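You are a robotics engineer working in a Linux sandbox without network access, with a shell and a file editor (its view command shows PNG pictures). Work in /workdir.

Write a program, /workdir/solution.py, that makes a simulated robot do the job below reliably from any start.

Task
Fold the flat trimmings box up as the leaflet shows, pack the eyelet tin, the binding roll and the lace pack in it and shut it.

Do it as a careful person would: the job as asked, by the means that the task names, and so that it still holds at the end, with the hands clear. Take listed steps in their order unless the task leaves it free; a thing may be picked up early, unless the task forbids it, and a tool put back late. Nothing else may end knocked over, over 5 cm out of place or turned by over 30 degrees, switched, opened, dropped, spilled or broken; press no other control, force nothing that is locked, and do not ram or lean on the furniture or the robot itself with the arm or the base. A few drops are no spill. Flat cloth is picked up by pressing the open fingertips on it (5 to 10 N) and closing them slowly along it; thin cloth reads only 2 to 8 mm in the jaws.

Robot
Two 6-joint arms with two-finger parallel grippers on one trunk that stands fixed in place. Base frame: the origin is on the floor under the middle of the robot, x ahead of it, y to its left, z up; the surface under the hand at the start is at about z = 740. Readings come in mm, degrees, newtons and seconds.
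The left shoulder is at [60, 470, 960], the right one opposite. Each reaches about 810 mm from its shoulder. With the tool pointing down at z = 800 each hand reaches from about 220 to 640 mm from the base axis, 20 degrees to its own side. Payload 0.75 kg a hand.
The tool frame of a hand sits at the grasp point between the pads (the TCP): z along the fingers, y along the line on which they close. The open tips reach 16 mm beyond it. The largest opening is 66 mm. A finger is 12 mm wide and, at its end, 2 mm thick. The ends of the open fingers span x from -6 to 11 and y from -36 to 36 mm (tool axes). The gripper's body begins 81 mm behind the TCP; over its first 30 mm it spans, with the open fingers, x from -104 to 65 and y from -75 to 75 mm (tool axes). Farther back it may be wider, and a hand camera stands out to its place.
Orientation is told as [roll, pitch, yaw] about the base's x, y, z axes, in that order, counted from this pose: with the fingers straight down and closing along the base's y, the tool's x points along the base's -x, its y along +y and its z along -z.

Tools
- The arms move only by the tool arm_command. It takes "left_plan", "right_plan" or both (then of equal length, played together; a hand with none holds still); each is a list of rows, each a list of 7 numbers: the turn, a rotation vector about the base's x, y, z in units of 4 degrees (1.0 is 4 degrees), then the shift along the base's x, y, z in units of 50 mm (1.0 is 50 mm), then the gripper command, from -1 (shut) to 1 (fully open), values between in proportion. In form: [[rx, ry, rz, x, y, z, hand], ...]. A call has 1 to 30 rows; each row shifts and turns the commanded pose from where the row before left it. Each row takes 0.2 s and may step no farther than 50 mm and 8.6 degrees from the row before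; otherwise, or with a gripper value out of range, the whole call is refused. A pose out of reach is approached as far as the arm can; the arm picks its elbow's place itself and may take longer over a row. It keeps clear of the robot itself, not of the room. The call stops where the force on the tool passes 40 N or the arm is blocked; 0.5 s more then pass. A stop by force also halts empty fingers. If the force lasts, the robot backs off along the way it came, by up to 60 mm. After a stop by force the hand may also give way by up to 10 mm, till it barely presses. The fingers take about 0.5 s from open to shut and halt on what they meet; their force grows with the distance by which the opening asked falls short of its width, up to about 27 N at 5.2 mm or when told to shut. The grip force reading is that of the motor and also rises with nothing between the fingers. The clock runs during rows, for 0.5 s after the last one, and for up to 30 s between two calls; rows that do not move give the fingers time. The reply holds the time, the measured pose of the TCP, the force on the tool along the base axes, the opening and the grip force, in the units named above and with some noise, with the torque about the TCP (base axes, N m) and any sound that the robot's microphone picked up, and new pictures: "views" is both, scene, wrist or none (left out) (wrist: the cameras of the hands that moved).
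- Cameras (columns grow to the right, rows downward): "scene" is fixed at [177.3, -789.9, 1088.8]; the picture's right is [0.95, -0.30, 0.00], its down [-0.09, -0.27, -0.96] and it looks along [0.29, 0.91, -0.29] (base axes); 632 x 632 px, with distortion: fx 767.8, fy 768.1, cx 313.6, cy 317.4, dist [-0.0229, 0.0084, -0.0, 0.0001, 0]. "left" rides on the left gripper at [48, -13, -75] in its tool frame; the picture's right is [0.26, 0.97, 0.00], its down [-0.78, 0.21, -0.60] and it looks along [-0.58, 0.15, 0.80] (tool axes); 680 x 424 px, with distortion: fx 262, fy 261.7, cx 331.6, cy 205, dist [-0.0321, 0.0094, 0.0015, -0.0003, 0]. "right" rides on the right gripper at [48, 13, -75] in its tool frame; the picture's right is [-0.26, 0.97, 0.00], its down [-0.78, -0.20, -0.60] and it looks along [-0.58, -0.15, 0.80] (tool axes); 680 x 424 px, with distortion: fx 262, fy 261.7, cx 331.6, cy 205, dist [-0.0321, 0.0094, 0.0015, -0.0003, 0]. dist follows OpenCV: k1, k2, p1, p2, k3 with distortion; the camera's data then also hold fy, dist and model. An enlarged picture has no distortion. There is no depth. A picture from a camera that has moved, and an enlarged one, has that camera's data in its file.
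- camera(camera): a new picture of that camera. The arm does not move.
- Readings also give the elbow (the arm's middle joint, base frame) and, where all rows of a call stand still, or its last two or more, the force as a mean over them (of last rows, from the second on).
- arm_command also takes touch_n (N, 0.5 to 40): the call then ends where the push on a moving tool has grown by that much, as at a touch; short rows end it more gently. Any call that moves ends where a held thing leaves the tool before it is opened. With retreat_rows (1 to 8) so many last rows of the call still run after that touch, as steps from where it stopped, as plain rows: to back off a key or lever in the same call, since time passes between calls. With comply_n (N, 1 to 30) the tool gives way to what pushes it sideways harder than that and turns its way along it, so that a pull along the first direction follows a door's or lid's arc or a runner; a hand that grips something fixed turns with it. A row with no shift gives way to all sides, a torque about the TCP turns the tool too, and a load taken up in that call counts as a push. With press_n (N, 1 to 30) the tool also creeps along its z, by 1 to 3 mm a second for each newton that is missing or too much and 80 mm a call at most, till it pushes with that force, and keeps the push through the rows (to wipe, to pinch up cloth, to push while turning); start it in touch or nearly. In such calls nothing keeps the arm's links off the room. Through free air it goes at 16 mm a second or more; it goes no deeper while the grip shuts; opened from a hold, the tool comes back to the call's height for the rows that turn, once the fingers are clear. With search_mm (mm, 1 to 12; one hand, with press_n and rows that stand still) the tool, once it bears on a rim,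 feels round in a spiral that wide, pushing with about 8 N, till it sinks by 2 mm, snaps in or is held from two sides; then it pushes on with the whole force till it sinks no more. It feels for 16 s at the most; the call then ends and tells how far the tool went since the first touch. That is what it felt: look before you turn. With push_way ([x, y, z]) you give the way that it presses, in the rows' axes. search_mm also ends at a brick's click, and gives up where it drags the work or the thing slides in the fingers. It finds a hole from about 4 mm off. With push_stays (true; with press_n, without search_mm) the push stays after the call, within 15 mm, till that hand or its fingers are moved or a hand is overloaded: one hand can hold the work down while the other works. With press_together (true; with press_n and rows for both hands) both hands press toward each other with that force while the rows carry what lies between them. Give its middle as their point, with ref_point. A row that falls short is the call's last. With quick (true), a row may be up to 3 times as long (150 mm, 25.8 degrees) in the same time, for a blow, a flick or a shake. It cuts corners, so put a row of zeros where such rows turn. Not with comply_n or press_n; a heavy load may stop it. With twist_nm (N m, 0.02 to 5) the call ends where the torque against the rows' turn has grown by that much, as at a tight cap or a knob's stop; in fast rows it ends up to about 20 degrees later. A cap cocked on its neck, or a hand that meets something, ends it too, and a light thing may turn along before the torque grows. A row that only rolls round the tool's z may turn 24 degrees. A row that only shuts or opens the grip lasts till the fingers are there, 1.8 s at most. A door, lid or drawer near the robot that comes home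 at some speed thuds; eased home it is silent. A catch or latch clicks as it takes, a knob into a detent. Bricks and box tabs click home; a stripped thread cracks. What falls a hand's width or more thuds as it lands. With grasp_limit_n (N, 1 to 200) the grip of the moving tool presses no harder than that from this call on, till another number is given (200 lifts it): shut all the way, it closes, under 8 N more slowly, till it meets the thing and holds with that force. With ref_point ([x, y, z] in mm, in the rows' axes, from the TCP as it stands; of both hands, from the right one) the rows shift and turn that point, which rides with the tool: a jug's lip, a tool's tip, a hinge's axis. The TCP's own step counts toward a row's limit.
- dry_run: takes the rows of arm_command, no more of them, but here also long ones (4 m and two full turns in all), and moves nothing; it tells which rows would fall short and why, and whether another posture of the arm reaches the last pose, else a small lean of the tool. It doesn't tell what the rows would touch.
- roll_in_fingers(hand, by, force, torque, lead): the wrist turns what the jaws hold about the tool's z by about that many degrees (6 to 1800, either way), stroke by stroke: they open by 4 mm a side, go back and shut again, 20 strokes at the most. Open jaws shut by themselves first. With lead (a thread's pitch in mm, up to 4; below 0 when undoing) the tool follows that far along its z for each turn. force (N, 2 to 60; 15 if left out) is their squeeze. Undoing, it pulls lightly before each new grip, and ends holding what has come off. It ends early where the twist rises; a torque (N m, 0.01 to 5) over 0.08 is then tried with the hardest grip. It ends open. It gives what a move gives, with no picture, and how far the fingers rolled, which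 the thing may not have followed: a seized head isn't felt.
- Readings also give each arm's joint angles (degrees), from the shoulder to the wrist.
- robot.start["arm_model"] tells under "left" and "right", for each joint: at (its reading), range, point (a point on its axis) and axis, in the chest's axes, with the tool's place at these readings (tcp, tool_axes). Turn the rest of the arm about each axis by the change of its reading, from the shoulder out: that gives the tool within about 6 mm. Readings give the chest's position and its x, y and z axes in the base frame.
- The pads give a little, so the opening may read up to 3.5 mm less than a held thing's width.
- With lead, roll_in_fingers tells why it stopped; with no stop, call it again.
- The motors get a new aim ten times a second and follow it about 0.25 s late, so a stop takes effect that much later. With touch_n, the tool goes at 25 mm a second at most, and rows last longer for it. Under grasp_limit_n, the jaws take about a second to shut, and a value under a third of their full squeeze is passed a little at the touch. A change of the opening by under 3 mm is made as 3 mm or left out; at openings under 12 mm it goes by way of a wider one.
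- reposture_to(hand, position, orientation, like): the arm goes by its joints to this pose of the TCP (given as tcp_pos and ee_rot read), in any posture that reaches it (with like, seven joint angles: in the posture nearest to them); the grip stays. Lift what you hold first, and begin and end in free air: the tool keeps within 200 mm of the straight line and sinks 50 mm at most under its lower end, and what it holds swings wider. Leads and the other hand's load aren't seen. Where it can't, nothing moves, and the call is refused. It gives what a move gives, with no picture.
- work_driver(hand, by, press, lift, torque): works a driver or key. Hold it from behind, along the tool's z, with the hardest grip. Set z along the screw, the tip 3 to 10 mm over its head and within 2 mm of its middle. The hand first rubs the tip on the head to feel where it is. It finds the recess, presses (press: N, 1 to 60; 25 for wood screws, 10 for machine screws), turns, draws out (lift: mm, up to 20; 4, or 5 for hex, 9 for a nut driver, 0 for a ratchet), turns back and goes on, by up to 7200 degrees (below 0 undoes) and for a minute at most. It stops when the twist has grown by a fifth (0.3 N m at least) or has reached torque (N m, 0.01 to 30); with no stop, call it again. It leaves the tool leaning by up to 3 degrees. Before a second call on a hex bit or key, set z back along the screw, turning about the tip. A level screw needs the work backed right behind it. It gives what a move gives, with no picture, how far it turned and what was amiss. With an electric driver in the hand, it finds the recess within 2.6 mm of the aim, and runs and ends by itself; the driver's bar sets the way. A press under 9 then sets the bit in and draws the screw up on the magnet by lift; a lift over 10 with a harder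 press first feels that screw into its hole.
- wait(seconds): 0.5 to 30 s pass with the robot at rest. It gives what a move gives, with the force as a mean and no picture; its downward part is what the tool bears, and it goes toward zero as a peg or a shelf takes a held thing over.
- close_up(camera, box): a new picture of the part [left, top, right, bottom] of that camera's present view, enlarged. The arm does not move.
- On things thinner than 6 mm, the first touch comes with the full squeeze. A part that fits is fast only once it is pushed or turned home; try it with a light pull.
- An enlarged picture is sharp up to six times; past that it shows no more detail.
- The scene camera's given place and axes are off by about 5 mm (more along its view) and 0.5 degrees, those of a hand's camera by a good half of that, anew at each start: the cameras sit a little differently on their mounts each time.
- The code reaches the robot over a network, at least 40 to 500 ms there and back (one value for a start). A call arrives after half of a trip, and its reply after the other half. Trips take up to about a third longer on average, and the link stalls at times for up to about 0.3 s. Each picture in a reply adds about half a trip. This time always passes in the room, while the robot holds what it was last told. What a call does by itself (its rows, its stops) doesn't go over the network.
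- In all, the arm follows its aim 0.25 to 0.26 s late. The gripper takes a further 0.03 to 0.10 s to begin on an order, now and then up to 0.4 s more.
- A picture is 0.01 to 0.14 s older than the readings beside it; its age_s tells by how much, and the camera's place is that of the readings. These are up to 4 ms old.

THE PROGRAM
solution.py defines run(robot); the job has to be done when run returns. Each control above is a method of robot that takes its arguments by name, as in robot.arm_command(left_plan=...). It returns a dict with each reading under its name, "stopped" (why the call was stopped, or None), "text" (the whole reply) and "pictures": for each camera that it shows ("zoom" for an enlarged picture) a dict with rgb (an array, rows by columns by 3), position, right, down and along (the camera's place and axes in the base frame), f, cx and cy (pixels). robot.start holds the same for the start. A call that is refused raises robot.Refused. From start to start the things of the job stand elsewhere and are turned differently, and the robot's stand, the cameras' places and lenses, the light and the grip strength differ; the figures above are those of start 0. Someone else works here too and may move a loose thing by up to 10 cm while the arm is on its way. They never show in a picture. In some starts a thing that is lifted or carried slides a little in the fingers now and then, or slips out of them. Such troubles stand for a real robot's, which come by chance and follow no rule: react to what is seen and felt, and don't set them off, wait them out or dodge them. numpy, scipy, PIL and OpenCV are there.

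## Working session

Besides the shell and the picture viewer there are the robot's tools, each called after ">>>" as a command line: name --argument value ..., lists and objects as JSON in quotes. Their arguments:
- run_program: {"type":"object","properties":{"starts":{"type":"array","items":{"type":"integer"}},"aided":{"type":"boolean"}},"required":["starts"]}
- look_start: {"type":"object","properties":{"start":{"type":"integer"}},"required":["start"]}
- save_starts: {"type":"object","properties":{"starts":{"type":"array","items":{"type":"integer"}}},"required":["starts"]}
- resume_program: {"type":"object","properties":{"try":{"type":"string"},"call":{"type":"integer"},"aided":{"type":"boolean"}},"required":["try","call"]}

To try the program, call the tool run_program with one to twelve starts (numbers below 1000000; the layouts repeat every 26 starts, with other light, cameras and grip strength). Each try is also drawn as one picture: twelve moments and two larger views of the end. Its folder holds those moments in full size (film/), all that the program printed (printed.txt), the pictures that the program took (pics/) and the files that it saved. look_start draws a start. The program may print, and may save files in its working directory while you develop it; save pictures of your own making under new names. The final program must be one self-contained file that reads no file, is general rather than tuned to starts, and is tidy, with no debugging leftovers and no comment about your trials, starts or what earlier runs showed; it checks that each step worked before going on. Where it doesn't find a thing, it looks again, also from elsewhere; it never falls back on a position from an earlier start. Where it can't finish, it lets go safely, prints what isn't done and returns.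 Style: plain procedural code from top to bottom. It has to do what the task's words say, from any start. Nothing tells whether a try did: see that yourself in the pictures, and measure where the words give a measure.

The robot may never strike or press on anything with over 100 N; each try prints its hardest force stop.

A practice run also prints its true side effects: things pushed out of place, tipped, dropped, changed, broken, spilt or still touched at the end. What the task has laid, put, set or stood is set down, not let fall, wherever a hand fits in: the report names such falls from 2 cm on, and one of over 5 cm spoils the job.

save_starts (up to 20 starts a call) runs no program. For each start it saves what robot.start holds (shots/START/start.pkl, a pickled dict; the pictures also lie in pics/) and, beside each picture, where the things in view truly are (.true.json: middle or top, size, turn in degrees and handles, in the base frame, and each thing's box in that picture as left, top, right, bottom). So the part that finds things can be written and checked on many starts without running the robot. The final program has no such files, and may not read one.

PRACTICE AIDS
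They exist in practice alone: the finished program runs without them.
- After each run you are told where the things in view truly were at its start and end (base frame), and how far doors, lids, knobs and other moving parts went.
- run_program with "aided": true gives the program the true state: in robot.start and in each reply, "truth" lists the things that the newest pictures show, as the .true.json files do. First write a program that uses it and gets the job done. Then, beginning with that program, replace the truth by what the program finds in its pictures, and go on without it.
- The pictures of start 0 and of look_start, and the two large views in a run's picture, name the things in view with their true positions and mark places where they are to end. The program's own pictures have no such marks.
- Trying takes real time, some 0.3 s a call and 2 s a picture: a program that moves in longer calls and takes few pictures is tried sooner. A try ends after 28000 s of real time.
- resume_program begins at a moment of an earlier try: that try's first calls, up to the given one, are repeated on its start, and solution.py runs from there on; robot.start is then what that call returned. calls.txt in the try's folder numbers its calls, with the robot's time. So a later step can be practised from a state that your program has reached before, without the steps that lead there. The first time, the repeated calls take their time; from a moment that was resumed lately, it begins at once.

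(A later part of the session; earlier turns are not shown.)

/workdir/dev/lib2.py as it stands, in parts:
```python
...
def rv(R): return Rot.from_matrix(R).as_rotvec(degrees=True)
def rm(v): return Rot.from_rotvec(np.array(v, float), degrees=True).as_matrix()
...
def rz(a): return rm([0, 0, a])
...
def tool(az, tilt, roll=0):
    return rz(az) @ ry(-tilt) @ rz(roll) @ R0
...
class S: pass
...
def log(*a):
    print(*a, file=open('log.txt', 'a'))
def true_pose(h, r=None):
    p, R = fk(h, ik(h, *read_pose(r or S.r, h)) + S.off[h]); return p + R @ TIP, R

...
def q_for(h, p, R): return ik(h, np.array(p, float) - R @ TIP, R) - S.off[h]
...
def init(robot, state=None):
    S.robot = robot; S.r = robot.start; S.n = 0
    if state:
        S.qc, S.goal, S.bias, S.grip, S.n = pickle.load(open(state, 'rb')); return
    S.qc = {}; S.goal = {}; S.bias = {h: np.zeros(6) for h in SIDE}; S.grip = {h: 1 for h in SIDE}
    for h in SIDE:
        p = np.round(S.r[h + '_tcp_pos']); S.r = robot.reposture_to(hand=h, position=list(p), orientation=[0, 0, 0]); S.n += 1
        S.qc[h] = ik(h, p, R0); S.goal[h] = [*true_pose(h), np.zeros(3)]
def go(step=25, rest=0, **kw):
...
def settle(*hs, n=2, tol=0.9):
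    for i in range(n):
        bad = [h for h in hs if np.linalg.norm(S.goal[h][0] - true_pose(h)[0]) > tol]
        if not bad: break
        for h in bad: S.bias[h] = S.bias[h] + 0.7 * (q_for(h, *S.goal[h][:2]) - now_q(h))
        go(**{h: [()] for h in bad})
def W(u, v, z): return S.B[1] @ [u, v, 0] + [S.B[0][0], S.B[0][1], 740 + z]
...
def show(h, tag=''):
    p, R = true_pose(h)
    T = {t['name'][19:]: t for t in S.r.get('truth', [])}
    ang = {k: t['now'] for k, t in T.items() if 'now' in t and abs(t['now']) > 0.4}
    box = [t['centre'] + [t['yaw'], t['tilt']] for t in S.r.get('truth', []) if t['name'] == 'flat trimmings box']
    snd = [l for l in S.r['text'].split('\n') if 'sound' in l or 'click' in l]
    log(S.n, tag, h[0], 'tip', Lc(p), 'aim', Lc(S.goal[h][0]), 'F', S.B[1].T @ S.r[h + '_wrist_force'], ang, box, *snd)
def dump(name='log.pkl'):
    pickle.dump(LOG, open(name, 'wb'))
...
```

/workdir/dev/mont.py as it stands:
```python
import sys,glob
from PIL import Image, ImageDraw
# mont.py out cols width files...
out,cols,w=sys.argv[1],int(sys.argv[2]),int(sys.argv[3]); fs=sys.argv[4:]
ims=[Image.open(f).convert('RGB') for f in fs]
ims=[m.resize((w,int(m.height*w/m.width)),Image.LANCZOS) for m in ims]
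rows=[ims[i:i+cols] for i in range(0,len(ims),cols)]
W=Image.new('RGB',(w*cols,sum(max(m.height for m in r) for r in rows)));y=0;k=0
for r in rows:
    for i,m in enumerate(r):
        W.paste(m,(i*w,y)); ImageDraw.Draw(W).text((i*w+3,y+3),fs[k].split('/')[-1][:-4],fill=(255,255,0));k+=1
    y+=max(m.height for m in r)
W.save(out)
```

```bash
cd /workdir; d=$(ls -d runs/* | tail -1); cat $d/log.txt
```

```text
4  l tip [-0.9 40.1 11.3] aim [ 0. 40. 15.] F [ 2.3 -0.9  4.1] {} [[474.0, -16.0, 741.0, -10.0, 0]]
4  r tip [-101.4 -191.2   11.7] aim [-100. -190.   15.] F [-0.1  1.3  4.8] {} [[474.0, -16.0, 741.0, -10.0, 0]]
6  l tip [-2.5 40.9 11. ] aim [ 0. 40. 15.] F [ 14.3 -10.   -6.7] {} [[474.0, -16.0, 741.0, -10.0, 0]]
6  r tip [ -98.9 -187.9   15.8] aim [-100. -190.   15.] F [ 3.8  6.8 -6.5] {} [[474.0, -16.0, 741.0, -10.0, 0]]
7  r tip [-100.1 -190.1    8. ] aim [-100. -190.    8.] F [-0.7 -0.5  3.9] {} [[474.0, -16.0, 741.0, -10.0, 0]]
8  r tip [ -99.  -190.1    4. ] aim [-100. -190.    4.] F [-3.4 -3.6  4.2] {} [[474.0, -16.0, 741.0, -10.0, 0]]
9  r tip [ -98.1 -188.4    3.2] aim [-100. -190.    2.] F [1.2 0.8 3.9] {} [[474.0, -16.0, 741.0, -10.0, 0]]
10  r tip [ -98.5 -189.2    1.5] aim [-100. -190.    0.] F [-3.8 -4.7  3.9] {} [[474.0, -16.0, 741.0, -10.0, 0]]
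11  r tip [ -98.5 -189.3    1. ] aim [ -98.5 -189.2    1.5] F [-3.3 -2.9 11.9] {} [[474.0, -16.0, 741.0, -10.0, 0]]
12 [3, 0, -10] r tip [ -98.6 -189.3    1. ] aim [ -98.5 -189.2    1.5] F [2.6 6.9 1.2] {} [[474.0, -16.0, 741.0, -10.0, 0]]
13 [-3, 0, -10] r tip [ -98.5 -189.4    1.1] aim [ -98.5 -189.2    1.5] F [ 0.5 -1.9  8.6] {} [[474.0, -16.0, 741.0, -10.0, 0]]
14 [0, 3, -10] r tip [ -98.5 -189.3    1. ] aim [ -98.5 -189.2    1.5] F [-3.5 -8.  12.3] {} [[474.0, -16.0, 741.0, -10.0, 0]]
15 [0, -3, -10] r tip [ -99.  -191.2    0.8] aim [ -98.5 -189.2    1.5] F [ 4.4 10.8 -1.1] {} [[474.0, -16.0, 741.0, -10.0, 0]]
16 [0, 0, -16] r tip [ -98.8 -191.4    0.8] aim [ -98.5 -189.2    1.5] F [-3.1 -4.6 19.5] {} [[474.0, -16.0, 741.0, -10.0, 0]]
17 [5, -5, -16] r tip [ -98.7 -191.4    0.6] aim [ -98.5 -189.2    1.5] F [-8.8  2.7 22.4] {} [[474.0, -16.0, 741.0, -10.0, 0]]
18 [-5, 5, -16] r tip [ -98.8 -191.3    0.8] aim [ -98.5 -189.2    1.5] F [ 6.6 -6.4 18. ] {} [[474.0, -16.0, 741.0, -10.0, 0]]
19 [4, 4, -16] r tip [ -98.8 -191.3    0.6] aim [ -98.5 -189.2    1.5] F [-5.9 -9.9 20.3] {} [[474.0, -16.0, 741.0, -10.0, 0]]
20 [-4, -4, -16] r tip [ -99.  -191.4    0.7] aim [ -98.5 -189.2    1.5] F [2.8 3.8 8.9] {} [[474.0, -16.0, 741.0, -10.0, 0]]
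21 [0, 0, -5] r tip [ -97.8 -190.4    1.2] aim [ -98.5 -189.2    1.5] F [ 0.2 -0.3  1.7] {} [[474.0, -16.0, 741.0, -10.0, 0]]
24  r tip [-148.4   -9.1    9.3] aim [-150.  -10.   10.] F [ 6.  14.4 -6.2] {} [[474.0, -16.0, 741.0, -10.0, 0]]
25  l tip [-0.9 40.6  8.4] aim [ 0. 40.  8.] F [-10.1   7.    4.3] {} [[474.0, -16.0, 741.0, -10.0, 0]]
26  l tip [-0.3 39.7  6.5] aim [ 0.  40.   4.5] F [-10.2   7.8   4. ] {} [[474.0, -16.0, 741.0, -10.0, 0]]
27  l tip [-0.2 39.8  4.5] aim [ 0.  40.   4.5] F [-5.6  5.  16.2] {} [[474.0, -16.0, 741.0, -10.0, 0]]
28  r tip [-141.6   -9.2    3.4] aim [-142.  -10.    1.] F [ -4.6 -10.8   3.2] {} [[474.0, -16.0, 741.0, -10.0, 0]]
29  r tip [-137.4   -9.4    2.8] aim [-138.  -10.    1.] F [ -4.1 -10.5   3.3] {} [[474.0, -16.0, 741.0, -10.0, 0]]
30  r tip [-135.5   -9.8    3.5] aim [-135.  -10.    1.] F [ -4.7 -11.8   4.2] {} [[474.0, -16.0, 741.0, -10.0, 0]]
31  r tip [-134.5   -8.4    2.5] aim [-131.  -10.    1.] F [ -6.1 -11.4   4.3] {} [[474.0, -16.0, 741.0, -10.0, 0]]
32  r tip [-134.6   -7.2    2.1] aim [-127.  -10.    1.] F [ -7.6 -12.9   4.3] {} [[474.0, -16.0, 741.0, -10.0, 0]]
33 5 r tip [-134.4   -7.1    2.8] aim [-126.4  -10.     5.2] F [ 4.5 12.8 -7.1] {'left side': 1.2} [[474.0, -16.0, 741.0, -10.0, 0]]
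34 10 r tip [-128.    -8.7    8.2] aim [-126.  -10.    9.] F [ 2.5  5.4 -8.2] {'left side': 1.2} [[474.0, -16.0, 741.0, -10.0, 0]]
35 20 r tip [-124.7  -10.2   13.5] aim [-124.4  -10.    16.2] F [ 0.1  1.5 -7.9] {'left side': 1.2} [[475.0, -16.0, 741.0, -10.0, 0]]
36 30 r tip [-121.6  -10.7   21.2] aim [-121.8  -10.    23. ] F [ 1.2  1.5 -7. ] {'left side': 1.2} [[475.0, -16.0, 741.0, -10.0, 0]]
37 45 r tip [-116.5  -10.9   29. ] aim [-116.2  -10.    31.9] F [-0.1  1.7 -8.1] {'left side': 1.2} [[475.0, -16.0, 741.0, -10.0, 0]]
38 60 r tip [-109.5  -10.8   35.7] aim [-109.   -10.    38.7] F [ 0.9  2.  -7.2] {'left side': 1.2} [[475.0, -16.0, 741.0, -10.0, 0]]
39 75 r tip [-99.  -10.5  43.3] aim [-100.6  -10.    43. ] F [ -5.7 -10.7   1.8] {'left side': 1.2} [[475.0, -16.0, 741.0, -10.0, 0]]
40 90 r tip [-91.   -9.6  46. ] aim [-91.5 -10.   44.5] F [ -7.  -13.3   2.8] {'left side': 1.2} [[475.0, -16.0, 741.0, -10.0, 0]]
41  r tip [-151.4   -9.8   42.7] aim [-150.  -10.   45.] F [ 6.3 13.2 -5.5] {'left side': 1.2} [[475.0, -16.0, 741.0, -10.0, 0]]
```

```bash
cd /workdir/dev; cat >> lib2.py <<'EOF'
def unit(v): v = np.array(v, float); return v / np.linalg.norm(v)
def frame(y, lean=0, along=0):
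    """box frame: tool y along y (horizontal); fingers lean toward +y by lean, toward y x z by along"""
    y = unit([y[0], y[1], 0]); x = np.cross(y, [0, 0, -1]); R = np.array([x, y, [0, 0, -1]]).T
    return S.B[1] @ rm(np.cross([0, 0, -1], y) * lean) @ rm(np.cross([0, 0, -1], -x) * along) @ R
def G(gap): return gap / 33 - 1
sin = lambda a: np.sin(np.radians(a)); cos = lambda a: np.cos(np.radians(a))
EOF
cat > e7.py <<'EOF'
def run(robot):
    init(robot); FL=rz(180)
    R=frame([1,0],20); 
    if abs(q_for('right',W(-150,-10,15),R)[5])>120: R=R@FL
    Y=frame([1,0],20)[:,1]; o=33*Y
    go(left=[(W(50,50,120),tool(-50,30),-1)],right=[(W(-150,-10,120)+o,R,1)])
    go(left=[(W(50,50,12),None,-1)],right=[(W(-145,-10,12)+o,None,1)]); show('left'); show('right')
    go(left=[(W(50,50,4.5),),(None,None,None,[0,0,-10])],right=[(W(-143,-10,0)+o,),(None,None,None,[0,0,-1])],step=4); show('left'); show('right')
    for u in (-135,-127):
        go(right=[(W(u,-10,0)+o,)],views='scene',step=3); show('right')
    for a in (5,10,20,30):
        go(right=[(W(-91.5-35*cos(a),-10,0+43*sin(a))+o,None,None,[0,0,0])],views='both',step=5); show('right',a)
    for a in (45,60,75,90):
        go(right=[(W(-91.5-33*cos(a)-2*sin(a),-10,0+33*sin(a))+o,None,None,[0,0,0])],views='both',step=5); show('right',a)
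    go(right=[(W(-125,-10,30)+o,)],views='both',step=10); show('right')
    S.r=robot.wait(seconds=10); S.n+=1; show('right')
    go(right=[(W(-125,-10,30)+o,)],views='both',step=10); show('right')
    dump()
EOF
cat lib2.py e7.py > ../solution.py
```

```text
(no output)
```

>>> run_program --starts '[15]' --aided true

```text
start 15: the program ran to its end; ended at 37 s after 18 calls; force stops 0; side effects: trim box is still touched; picture: runs/011_start15/film.png
truly, at the start (base frame, mm): flat trimmings box middle [474.0, -16.0, 741.0], turned -10.0 degrees; eyelet tin middle [379.0, 342.0, 748.0], turned -113.0 degrees; flat trimmings box inside top [475.0, -15.0, 743.0], turned -10.0 degrees; binding roll middle [629.0, 287.0, 748.0], turned 77.0 degrees; lace pack middle [426.0, -299.0, 748.0], turned 54.0 degrees; flat trimmings box lid flap middle [517.0, 238.0, 741.0], turned to 0.0 degrees (shut 90.0, open 0.0); flat trimmings box left lid wing middle [402.0, 177.0, 741.0], turned to 0.0 degrees (shut 90.0, open 0.0); flat trimmings box left front ear middle [348.0, -89.0, 741.0], turned to -0.0 degrees (shut 90.0, open 0.0); flat trimmings box lid middle [504.0, 158.0, 741.0], turned to 0.0 degrees (shut 90.0, open 0.0); flat trimmings box left side middle [363.0, 2.0, 741.0], turned to 0.0 degrees (shut 90.0, open 0.0); flat trimmings box front wall middle [459.0, -106.0, 741.0], turned to -0.0 degrees (shut 90.0, open 0.0); flat trimmings box wall top middle [455.0, -130.0, 741.0], turned to -0.0 degrees (shut 90.0, open 0.0); flat trimmings box inner wall middle [451.0, -154.0, 741.0], turned to 0.0 degrees (shut 90.0, open 0.0); flat trimmings box left back ear middle [378.0, 91.0, 741.0], turned to 0.0 degrees (shut 90.0, open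 0.0); flat trimmings box back wall middle [489.0, 73.0, 741.0], turned to -0.0 degrees (shut 90.0, open 0.0); flat trimmings box right lid wing middle [606.0, 143.0, 741.0], turned to 0.0 degrees (shut 90.0, open 0.0)
truly, at the end (base frame, mm): flat trimmings box middle [476.0, -17.0, 741.0], turned -9.0 degrees; eyelet tin middle [379.0, 342.0, 748.0], turned -113.0 degrees; flat trimmings box inside top [476.0, -16.0, 743.0], turned -9.0 degrees; binding roll middle [629.0, 287.0, 748.0], turned 77.0 degrees; lace pack middle [426.0, -299.0, 748.0], turned 54.0 degrees; flat trimmings box left side middle [364.0, 1.0, 742.0], turned to 0.0 degrees (shut 90.0, open 0.0); flat trimmings box back wall middle [491.0, 72.0, 741.0], turned to 0.1 degrees (shut 90.0, open 0.0); flat trimmings box right back ear middle [602.0, 53.0, 742.0], turned to 0.2 degrees (shut 90.0, open 0.0); flat trimmings box right side middle [588.0, -36.0, 742.0], turned to 0.1 degrees (shut 90.0, open 0.0); flat trimmings box left front ear middle [349.0, -90.0, 742.0], turned to -0.0 degrees (shut 90.0, open 0.0); flat trimmings box left back ear middle [379.0, 90.0, 742.0], turned to 0.1 degrees (shut 90.0, open 0.0); flat trimmings box lid middle [505.0, 157.0, 742.0], turned to -0.1 degrees (shut 90.0, open 0.0); flat trimmings box right lid wing middle [607.0, 143.0, 742.0], turned to 0.0 degrees (shut 90.0, open 0.0); flat trimmings box front wall middle [461.0, -107.0, 742.0], turned to -0.0 degrees (shut 90.0, open 0.0); flat trimmings box wall top middle [457.0, -131.0, 742.0], turned to -0.0 degrees (shut 90.0, open 0.0); flat trimmings box right front ear middle [572.0, -127.0, 742.0], turned to -0.0 degrees (shut 90.0, open 0.0)
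truly, parts that move: flat trimmings box lid flap turns from 90 (shut) to 0 (open) degrees: 0 at the start, 0 to 0 on the way, 0 at the end; flat trimmings box left lid wing turns from 90 (shut) to 0 (open) degrees: 0 at the start, 0 to 0 on the way, 0 at the end; flat trimmings box left front ear turns from 90 (shut) to 0 (open) degrees: -0 at the start, -0 to -0 on the way, -0 at the end; flat trimmings box lid turns from 90 (shut) to 0 (open) degrees: 0 at the start, -0.1 to 0 on the way, -0.1 at the end; flat trimmings box left side turns from 90 (shut) to 0 (open) degrees: 0 at the start, 0 to 0.1 on the way, 0 at the end; flat trimmings box front wall turns from 90 (shut) to 0 (open) degrees: -0 at the start, -0 to -0 on the way, -0 at the end; flat trimmings box wall top turns from 90 (shut) to 0 (open) degrees: -0 at the start, -0 to -0 on the way, -0 at the end; flat trimmings box inner wall turns from 90 (shut) to 0 (open) degrees: 0 at the start, 0 to 0 on the way, -0 at the end
```

```bash
cd /workdir; d=$(ls -d runs/* | tail -1); cat $d/log.txt; python3 dev/mont.py tmp/a.png 2 680 $(ls $d/pics/*right.png | tail -7 | head -1) $(ls $d/pics/*right.png | tail -3 | head -1) $(ls $d/pics/*scene.png | tail -7 | head -1) $(ls $d/pics/*scene.png | tail -3 | head -1)
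```

```text
4  l tip [48.4 50.7  7.7] aim [50. 50. 12.] F [-10.7   7.1   4.5] {} [[474.0, -16.0, 741.0, -10.0, 0]]
4  r tip [-114.5  -11.4   19.5] aim [-114.   -10.    23.3] F [0.2 0.8 3.7] {} [[474.0, -16.0, 741.0, -10.0, 0]]
5  l tip [50.3 49.8  4.4] aim [50.  50.   4.5] F [-10.9   6.6  20. ] {} [[475.0, -17.0, 741.0, -10.0, 0]]
5  r tip [-112.4  -10.8   11.3] aim [-112.   -10.    11.3] F [-3.9 -6.3 11.8] {} [[475.0, -17.0, 741.0, -10.0, 0]]
6  r tip [-112.2  -10.3   11.3] aim [-104.   -10.    11.3] F [ -7.  -14.8  11.5] {} [[475.0, -17.0, 741.0, -10.0, 0]]
7  r tip [-111.8   -8.8   11.1] aim [-96.  -10.   11.3] F [-10.7 -20.   14. ] {} [[475.0, -17.0, 741.0, -10.0, 0]]
8 5 r tip [-101.5   -8.5   12.1] aim [-95.4 -10.   15. ] F [-3.7 -4.7  2.9] {} [[476.0, -17.0, 741.0, -9.0, 0]]
9 10 r tip [-101.1   -8.7   13.1] aim [-95.  -10.   18.8] F [ 0.3  5.  -5.3] {} [[476.0, -17.0, 741.0, -9.0, 0]]
10 20 r tip [-93.6 -12.8  16.9] aim [-93.4 -10.   26. ] F [ 0.9  5.7 -8. ] {} [[476.0, -17.0, 741.0, -9.0, 0]]
11 30 r tip [-91.5 -12.7  23.9] aim [-90.8 -10.   32.8] F [ 0.4  1.6 -7.4] {} [[476.0, -17.0, 741.0, -9.0, 0]]
12 45 r tip [-85.6 -11.7  28.2] aim [-85.2 -10.   34.6] F [-3.  -9.  -0.5] {} [[476.0, -17.0, 741.0, -9.0, 0]]
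13 60 r tip [-79.2 -12.4  32.5] aim [-78.7 -10.   39.9] F [ 0.6  0.4 -6. ] {} [[476.0, -17.0, 741.0, -9.0, 0]]
14 75 r tip [-71.1 -12.5  36.1] aim [-71.  -10.   43.2] F [-3.7 -9.5  1.4] {} [[476.0, -17.0, 741.0, -9.0, 0]]
15 90 r tip [-61.3 -13.1  41.7] aim [-62.5 -10.   44.3] F [ -4.  -11.4   3.3] {} [[476.0, -17.0, 741.0, -9.0, 0]]
16  r tip [-96.  -12.2  33.6] aim [-94.  -10.   41.3] F [ 5.3 18.8 -5.3] {} [[476.0, -17.0, 741.0, -9.0, 0]]
17  r tip [-95.9 -11.8  35.9] aim [-94.  -10.   41.3] F [ 3.4 11.9 -4.2] {} [[476.0, -17.0, 741.0, -9.0, 0]]
18  r tip [-95.3 -12.5  35.9] aim [-94.  -10.   41.3] F [-0.9  0.6 -4.4] {} [[476.0, -17.0, 741.0, -9.0, 0]]
```

```bash
cd /workdir/dev; cat > e8.py <<'EOF'
def run(robot):
    init(robot)
    def pose(pin,lean,gap):
        R=frame([1,0],lean); return pin-R[:,1]*gap/2,R,G(gap)
    p=lambda z:W(-84,-10,z)
    go(right=[pose(p(120),2,60)])
    go(right=[pose(p(12),2,60)]); show('right'); settle('right'); show('right')
    go(right=[pose(p(4.2),2,60),(None,None,None,[0,0,-8])],step=4); show('right'); log(S.r['right_ee_rot'],rv(true_pose('right')[1]@S.goal['right'][1].T))
    for g in (54,49):
        go(right=[pose(p(4.2),2,g)],rest=2,views='both'); show('right',g); log(S.r['right_finger_gap'],S.r['right_gripper_force'])
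    for a in (-3,-10,-20,-30):
        go(right=[pose(p(4.2),a,48)],views='both'); show('right',a); log(S.r['right_finger_gap'],S.r['right_gripper_force'])
    for a,g in ((-30,56),(-10,56),(10,56),(10,45),(10,35),(10,25),(5,15),(0,8),(0,50)):
        go(right=[pose(p(4.2),a,g)],views='both'); show('right',(a,g)); log(S.r['right_finger_gap'],S.r['right_gripper_force'])
    dump()
EOF
cat lib2.py e8.py > ../solution.py
```

```text
(no output)
```

>>> run_program --starts '[15]' --aided true

```text
start 15: the program ran to its end; ended at 33 s after 22 calls; force stops 1, the hardest at 40 N; side effects: none; picture: runs/012_start15/film.png
truly, at the start (base frame, mm): flat trimmings box middle [474.0, -16.0, 741.0], turned -10.0 degrees; eyelet tin middle [379.0, 342.0, 748.0], turned -113.0 degrees; flat trimmings box inside top [475.0, -15.0, 743.0], turned -10.0 degrees; binding roll middle [629.0, 287.0, 748.0], turned 77.0 degrees; lace pack middle [426.0, -299.0, 748.0], turned 54.0 degrees; flat trimmings box lid flap middle [517.0, 238.0, 741.0], turned to 0.0 degrees (shut 90.0, open 0.0); flat trimmings box left lid wing middle [402.0, 177.0, 741.0], turned to 0.0 degrees (shut 90.0, open 0.0); flat trimmings box left front ear middle [348.0, -89.0, 741.0], turned to -0.0 degrees (shut 90.0, open 0.0); flat trimmings box lid middle [504.0, 158.0, 741.0], turned to 0.0 degrees (shut 90.0, open 0.0); flat trimmings box left side middle [363.0, 2.0, 741.0], turned to 0.0 degrees (shut 90.0, open 0.0); flat trimmings box front wall middle [459.0, -106.0, 741.0], turned to -0.0 degrees (shut 90.0, open 0.0); flat trimmings box wall top middle [455.0, -130.0, 741.0], turned to -0.0 degrees (shut 90.0, open 0.0); flat trimmings box inner wall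 middle [451.0, -154.0, 741.0], turned to 0.0 degrees (shut 90.0, open 0.0); flat trimmings box left back ear middle [378.0, 91.0, 741.0], turned to 0.0 degrees (shut 90.0, open 0.0); flat trimmings box back wall middle [489.0, 73.0, 741.0], turned to -0.0 degrees (shut 90.0, open 0.0); flat trimmings box right lid wing middle [606.0, 143.0, 741.0], turned to 0.0 degrees (shut 90.0, open 0.0)
truly, at the end (base frame, mm): flat trimmings box middle [477.0, -16.0, 741.0], turned -9.0 degrees; eyelet tin middle [379.0, 342.0, 748.0], turned -113.0 degrees; flat trimmings box inside top [477.0, -14.0, 743.0], turned -9.0 degrees; binding roll middle [629.0, 287.0, 748.0], turned 77.0 degrees; lace pack middle [426.0, -299.0, 748.0], turned 54.0 degrees; flat trimmings box left side middle [365.0, 3.0, 742.0], turned to 0.0 degrees (shut 90.0, open 0.0); flat trimmings box left front ear middle [350.0, -89.0, 742.0], turned to 0.0 degrees (shut 90.0, open 0.0); flat trimmings box left back ear middle [380.0, 91.0, 742.0], turned to 0.1 degrees (shut 90.0, open 0.0); flat trimmings box front wall middle [462.0, -105.0, 742.0], turned to 0.0 degrees (shut 90.0, open 0.0); flat trimmings box back wall middle [491.0, 74.0, 741.0], turned to 0.0 degrees (shut 90.0, open 0.0); flat trimmings box wall top middle [458.0, -130.0, 742.0], turned to -0.0 degrees (shut 90.0, open 0.0); flat trimmings box inner wall middle [454.0, -154.0, 742.0], turned to -0.0 degrees (shut 90.0, open 0.0); flat trimmings box left lid wing middle [404.0, 178.0, 742.0], turned to 0.0 degrees (shut 90.0, open 0.0); flat trimmings box lid middle [505.0, 158.0, 741.0], turned to -0.0 degrees (shut 90.0, open 0.0); flat trimmings box right side middle [588.0, -34.0, 742.0], turned to 0.0 degrees (shut 90.0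, open 0.0); flat trimmings box right front ear middle [573.0, -126.0, 742.0], turned to 0.0 degrees (shut 90.0, open 0.0)
truly, parts that move: flat trimmings box lid flap turns from 90 (shut) to 0 (open) degrees: 0 at the start, 0 to 0 on the way, 0 at the end; flat trimmings box left lid wing turns from 90 (shut) to 0 (open) degrees: 0 at the start, 0 to 0 on the way, 0 at the end; flat trimmings box left front ear turns from 90 (shut) to 0 (open) degrees: -0 at the start, -0 to -0 on the way, 0 at the end; flat trimmings box lid turns from 90 (shut) to 0 (open) degrees: 0 at the start, 0 to 0 on the way, -0 at the end; flat trimmings box left side turns from 90 (shut) to 0 (open) degrees: 0 at the start, 0 to 0.1 on the way, 0 at the end; flat trimmings box front wall turns from 90 (shut) to 0 (open) degrees: -0 at the start, -0 to -0 on the way, 0 at the end; flat trimmings box wall top turns from 90 (shut) to 0 (open) degrees: -0 at the start, -0 to -0 on the way, -0 at the end; flat trimmings box inner wall turns from 90 (shut) to 0 (open) degrees: 0 at the start, 0 to 0 on the way, -0 at the end
```

```bash
cd /workdir; d=$(ls -d runs/* | tail -1); cat $d/log.txt; python3 dev/mont.py tmp/a.png 3 500 $(ls $d/pics/*right.png | sed -n '2p;3p;5p;7p;12p;15p')
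```

```text
4  r tip [-114.9  -11.7    5.9] aim [-114.  -10.   11.] F [-0.3 -1.3  3.5] {} [[474.0, -16.0, 741.0, -10.0, 0]]
6  r tip [-113.5  -10.6    8.9] aim [-114.  -10.   11.] F [ 7.1 20.  -6.5] {} [[474.0, -16.0, 741.0, -10.0, 0]]
7  r tip [-115.3  -11.8    0.8] aim [-114.   -10.     3.2] F [ 3.1  7.7 12.2] {} [[474.0, -16.0, 741.0, -10.0, 0]]
[2.8, -1.3, -96.6] [-0.2 -0.2  0. ]
8 54 r tip [-113.2  -12.     1. ] aim [-111.   -10.     3.3] F [ -4.3 -12.3   9.8] {} [[474.0, -16.0, 741.0, -10.0, 0]]
54.2 0.3
9 49 r tip [-112.1  -12.1    1.2] aim [-108.5  -10.     3.3] F [ -4.7 -10.8   9.5] {} [[473.0, -16.0, 741.0, -10.0, 0]]
49.3 0.2
10 -3 r tip [-111.4  -11.9    3.9] aim [-108.   -10.     5.5] F [ -7.1 -13.8  11.8] {} [[473.0, -16.0, 741.0, -10.0, 0]]
48.7 0.1
11 -10 r tip [-110.5  -11.3    6.7] aim [-107.6  -10.     8.4] F [ -6.2 -10.7  10.8] {} [[473.0, -16.0, 741.0, -10.0, 0]]
48.4 0.1
12 -20 r tip [-109.1  -10.7   10.8] aim [-106.6  -10.    12.4] F [ -7.9 -15.2  11.7] {} [[473.0, -16.0, 741.0, -10.0, 0]]
48.1 0.0
REACH right hand out of reach, approached as far as the arm can row 2 (row 2: joint 2 at its end (1 is at the shoulder); short by 2.0 mm and 4.0 degrees)
13 -30 r tip [-107.9  -10.3   13.3] aim [-104.8  -10.    16.2] F [ -8.6 -13.2  11.1] {} [[473.0, -16.0, 741.0, -10.0, 0]]
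48.2 0.1
14 (-30, 56) r tip [-110.3  -10.4   14.8] aim [-108.2  -10.    18.2] F [ 7.6 11.7 10.7] {} [[474.0, -16.0, 741.0, -10.0, 0]]
54.6 0.0
15 (-10, 56) r tip [-114.3  -11.4    5.2] aim [-111.6  -10.     9.1] F [ 7.9 16.7  0.7] {} [[474.0, -16.0, 741.0, -10.0, 0]]
56.3 0.5
16 (10, 56) r tip [-115.6  -10.9    6.5] aim [-111.6  -10.    -0.7] F [-0.   3.6 13.5] {} [[474.0, -16.0, 741.0, -10.0, 0]]
56.0 0.0
17 (10, 45) r tip [-118.5   -9.8    5.3] aim [-106.2  -10.     0.3] F [ -9.8 -21.1  24.1] {} [[474.0, -16.0, 741.0, -10.0, 0]]
45.4 0.5
18 (10, 35) r tip [-122.6   -9.5    4.2] aim [-101.2  -10.     1.2] F [-11.4 -21.2  21.6] {} [[474.0, -16.0, 741.0, -10.0, 0]]
36.5 1.8
STOP stopped in row 1 (right hand): the force on the tool passed its limit at 40 N (the readings are from after the stop); the commanded pose is now the measured one
19 (10, 25) r tip [-125.2   -9.2    3.1] aim [-125.2   -9.2    3.1] F [-0.6 -0.6  4.4] {} [[474.0, -16.0, 741.0, -10.0, 0]]
27.8 0.0
20 (5, 15) r tip [-85.2  -6.1  16.2] aim [-91.5 -10.    3.5] F [ -5.9 -14.7   3.8] {} [[477.0, -16.0, 741.0, -9.0, 0]]
14.7 0.1
21 (0, 8) r tip [-83.8  -5.3  17.6] aim [-88.  -10.    4.2] F [ -7.5 -15.1   1.9] {} [[477.0, -16.0, 741.0, -9.0, 0]]
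7.4 0.0
22 (0, 50) r tip [-108.8   -4.9   12.7] aim [-109.   -10.     4.2] F [ 7.6 19.5 -6.6] {} [[477.0, -16.0, 741.0, -9.0, 0]]
49.9 0.2
```

```bash
cd /workdir/dev; cat > e8.py <<'EOF'
def run(robot):
    init(robot)
    def pose(pin,lean,gap,cmd=None):
        R=frame([1,0],lean,0); return pin-R[:,1]*gap/2,R,G(cmd or gap)
    p=lambda z:W(-84,-30,z)
    go(right=[pose(p(120),1,60)])
    go(right=[pose(p(14),1,60)]); show('right')
    go(right=[pose(p(4.2),1,60),(None,None,None,[0,0,-6])],step=4); show('right')
    for g in (52,47,43):
        go(right=[pose(p(4.2),1,max(g,50),g)],rest=2,views='both'); show('right',g); log(S.r['right_finger_gap'],S.r['right_gripper_force'])
        if S.r['right_gripper_force']>5: break
    gap=S.r['right_finger_gap']
    for a in (-3,-10,-20,-28):
        go(right=[pose(p(4.2),a,gap,g)],views='both'); show('right',a); log(S.r['right_finger_gap'],S.r['right_gripper_force'])
    for a,g in ((-28,56),(-10,56),(-5,45),(-5,35),(-5,25),(-5,15),(-5,8),(-5,50)):
        go(right=[pose(p(4.2),a,g)],views='both'); show('right',(a,g)); log(S.r['right_finger_gap'],S.r['right_gripper_force'])
    dump()
EOF
cat lib2.py e8.py > ../solution.py
```

```text
(no output)
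```

>>> run_program --starts '[15]' --aided true

```text
start 15: the program ran to its end; ended at 32 s after 20 calls; force stops 0; side effects: trim box is still touched; picture: runs/013_start15/film.png
truly, at the start (base frame, mm): flat trimmings box middle [474.0, -16.0, 741.0], turned -10.0 degrees; eyelet tin middle [379.0, 342.0, 748.0], turned -113.0 degrees; flat trimmings box inside top [475.0, -15.0, 743.0], turned -10.0 degrees; binding roll middle [629.0, 287.0, 748.0], turned 77.0 degrees; lace pack middle [426.0, -299.0, 748.0], turned 54.0 degrees; flat trimmings box lid flap middle [517.0, 238.0, 741.0], turned to 0.0 degrees (shut 90.0, open 0.0); flat trimmings box left lid wing middle [402.0, 177.0, 741.0], turned to 0.0 degrees (shut 90.0, open 0.0); flat trimmings box left front ear middle [348.0, -89.0, 741.0], turned to -0.0 degrees (shut 90.0, open 0.0); flat trimmings box lid middle [504.0, 158.0, 741.0], turned to 0.0 degrees (shut 90.0, open 0.0); flat trimmings box left side middle [363.0, 2.0, 741.0], turned to 0.0 degrees (shut 90.0, open 0.0); flat trimmings box front wall middle [459.0, -106.0, 741.0], turned to -0.0 degrees (shut 90.0, open 0.0); flat trimmings box wall top middle [455.0, -130.0, 741.0], turned to -0.0 degrees (shut 90.0, open 0.0); flat trimmings box inner wall middle [451.0, -154.0, 741.0], turned to 0.0 degrees (shut 90.0, open 0.0); flat trimmings box left back ear middle [378.0, 91.0, 741.0], turned to 0.0 degrees (shut 90.0, open 0.0); flat trimmings box back wall middle [489.0, 73.0, 741.0], turned to -0.0 degrees (shut 90.0, open 0.0); flat trimmings box right lid wing middle [606.0, 143.0, 741.0], turned to 0.0 degrees (shut 90.0, open 0.0)
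truly, at the end (base frame, mm): flat trimmings box middle [479.0, -14.0, 741.0], turned -9.0 degrees; eyelet tin middle [379.0, 342.0, 748.0], turned -113.0 degrees; flat trimmings box inside top [479.0, -13.0, 743.0], turned -9.0 degrees; binding roll middle [629.0, 287.0, 748.0], turned 77.0 degrees; lace pack middle [426.0, -299.0, 748.0], turned 54.0 degrees; flat trimmings box left side middle [367.0, 4.0, 742.0], turned to 0.2 degrees (shut 90.0, open 0.0); flat trimmings box left front ear middle [352.0, -88.0, 742.0], turned to 0.1 degrees (shut 90.0, open 0.0); flat trimmings box left back ear middle [382.0, 93.0, 742.0], turned to 0.4 degrees (shut 90.0, open 0.0); flat trimmings box front wall middle [464.0, -104.0, 742.0], turned to 0.0 degrees (shut 90.0, open 0.0); flat trimmings box wall top middle [460.0, -129.0, 742.0], turned to 0.0 degrees (shut 90.0, open 0.0); flat trimmings box inner wall middle [456.0, -153.0, 742.0], turned to 0.0 degrees (shut 90.0, open 0.0); flat trimmings box back wall middle [493.0, 75.0, 741.0], turned to 0.0 degrees (shut 90.0, open 0.0); flat trimmings box left lid wing middle [405.0, 179.0, 742.0], turned to 0.1 degrees (shut 90.0, open 0.0); flat trimmings box right side middle [590.0, -32.0, 742.0], turned to -0.0 degrees (shut 90.0, open 0.0); flat trimmings box right front ear middle [576.0, -124.0, 742.0], turned to 0.4 degrees (shut 90.0, open 0.0); flat trimmings box lid middle [507.0, 160.0, 742.0], turned to 0.0 degrees (shut 90.0, open 0.0)
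truly, parts that move: flat trimmings box lid flap turns from 90 (shut) to 0 (open) degrees: 0 at the start, 0 to 0 on the way, 0 at the end; flat trimmings box left lid wing turns from 90 (shut) to 0 (open) degrees: 0 at the start, 0 to 0.1 on the way, 0.1 at the end; flat trimmings box left front ear turns from 90 (shut) to 0 (open) degrees: -0 at the start, -0 to 0.1 on the way, 0.1 at the end; flat trimmings box lid turns from 90 (shut) to 0 (open) degrees: 0 at the start, -0.1 to 0 on the way, 0 at the end; flat trimmings box left side turns from 90 (shut) to 0 (open) degrees: 0 at the start, 0 to 0.2 on the way, 0.2 at the end; flat trimmings box front wall turns from 90 (shut) to 0 (open) degrees: -0 at the start, -0 to 0.2 on the way, 0 at the end; flat trimmings box wall top turns from 90 (shut) to 0 (open) degrees: -0 at the start, -0 to -0 on the way, 0 at the end; flat trimmings box inner wall turns from 90 (shut) to 0 (open) degrees: 0 at the start, 0 to 0 on the way, 0 at the end
```

```bash
cd /workdir; d=$(ls -d runs/* | tail -1); cat $d/log.txt; python3 dev/mont.py tmp/a.png 3 500 $(ls $d/pics/*right.png | sed -n '2p;3p;5p;7p;12p;15p')
```

```text
4  r tip [-116.   -31.     8.9] aim [-114.   -30.    13.5] F [0.6 0.7 3.6] {} [[474.0, -16.0, 741.0, -10.0, 0]]
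5  r tip [-113.3  -30.2    1.7] aim [-114.   -30.     3.7] F [ 2.   4.7 14.9] {} [[475.0, -15.0, 741.0, -10.0, 0]]
6 52 r tip [-110.3  -30.7    1.6] aim [-110.   -30.     3.7] F [-5.  -8.5 11.6] {} [[474.0, -15.0, 741.0, -10.0, 0]]
51.5 0.0
7 47 r tip [-109.7  -30.5    2. ] aim [-109.   -30.     3.8] F [0.3 1.7 7.4] {} [[474.0, -15.0, 741.0, -10.0, 0]]
49.0 2.8
8 43 r tip [-110.7  -30.3    2. ] aim [-109.   -30.     3.8] F [1.8 6.7 3.4] {} [[475.0, -15.0, 741.0, -9.0, 0]]
44.8 3.7
9 -3 r tip [-109.9  -30.5    3.6] aim [-106.4  -30.     5.4] F [ -6.5 -10.7  12.5] {} [[475.0, -15.0, 741.0, -9.0, 0]]
42.6 0.0
10 -10 r tip [-109.5  -30.1    6.2] aim [-106.1  -30.     8.1] F [ -6.1 -10.5  10.9] {} [[475.0, -15.0, 741.0, -9.0, 0]]
42.4 0.1
11 -20 r tip [-107.9  -29.9    9.9] aim [-105.   -30.    11.9] F [ -7.8 -11.5  13.6] {} [[475.0, -15.0, 741.0, -9.0, 0]]
41.6 0.1
12 -28 r tip [-106.3  -29.4   12.8] aim [-103.8  -30.    14.7] F [ -8.5 -13.3  13.8] {} [[475.0, -15.0, 741.0, -9.0, 0]]
41.2 0.0
13 (-28, 56) r tip [-110.7  -28.6   16.2] aim [-108.7  -30.    17.3] F [10.5 17.3  4.6] {} [[477.0, -14.0, 741.0, -9.0, 0]]
55.5 0.0
14 (-10, 56) r tip [-114.3  -29.     7.5] aim [-111.6  -30.     9.1] F [ 6.2 12.7  4. ] {} [[477.0, -14.0, 741.0, -9.0, 0]]
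55.9 0.1
15 (-5, 45) r tip [-111.8  -29.8    4.4] aim [-106.4  -30.     6.2] F [ 3.7 11.3  6.2] {} [[474.0, -15.0, 741.0, -10.0, 0]]
44.1 0.1
16 (-5, 35) r tip [-109.   -29.6    4.1] aim [-101.4  -30.     5.7] F [ -8.4 -14.1  15.7] {} [[473.0, -15.0, 742.0, -10.0, 0]]
33.9 0.1
17 (-5, 25) r tip [-104.9  -28.9    3.4] aim [-96.5 -30.    5.3] F [ -9.  -13.3  16. ] {} [[472.0, -14.0, 742.0, -10.0, 0]]
23.6 0.1
18 (-5, 15) r tip [-101.3  -28.8    2.8] aim [-91.5 -30.    4.9] F [ -9.8 -12.3  15.3] {} [[471.0, -14.0, 742.0, -10.0, 0]]
13.4 0.2
19 (-5, 8) r tip [-98.1 -28.6   2.7] aim [-88.  -30.    4.5] F [-1.   3.4 13. ] {} [[471.0, -14.0, 742.0, -10.0, 0]]
7.4 0.1
20 (-5, 50) r tip [-110.2  -30.     4.5] aim [-108.9  -30.     6.4] F [ 5.6 12.9  2.7] {} [[479.0, -14.0, 741.0, -9.0, 0]]
49.7 0.3
```

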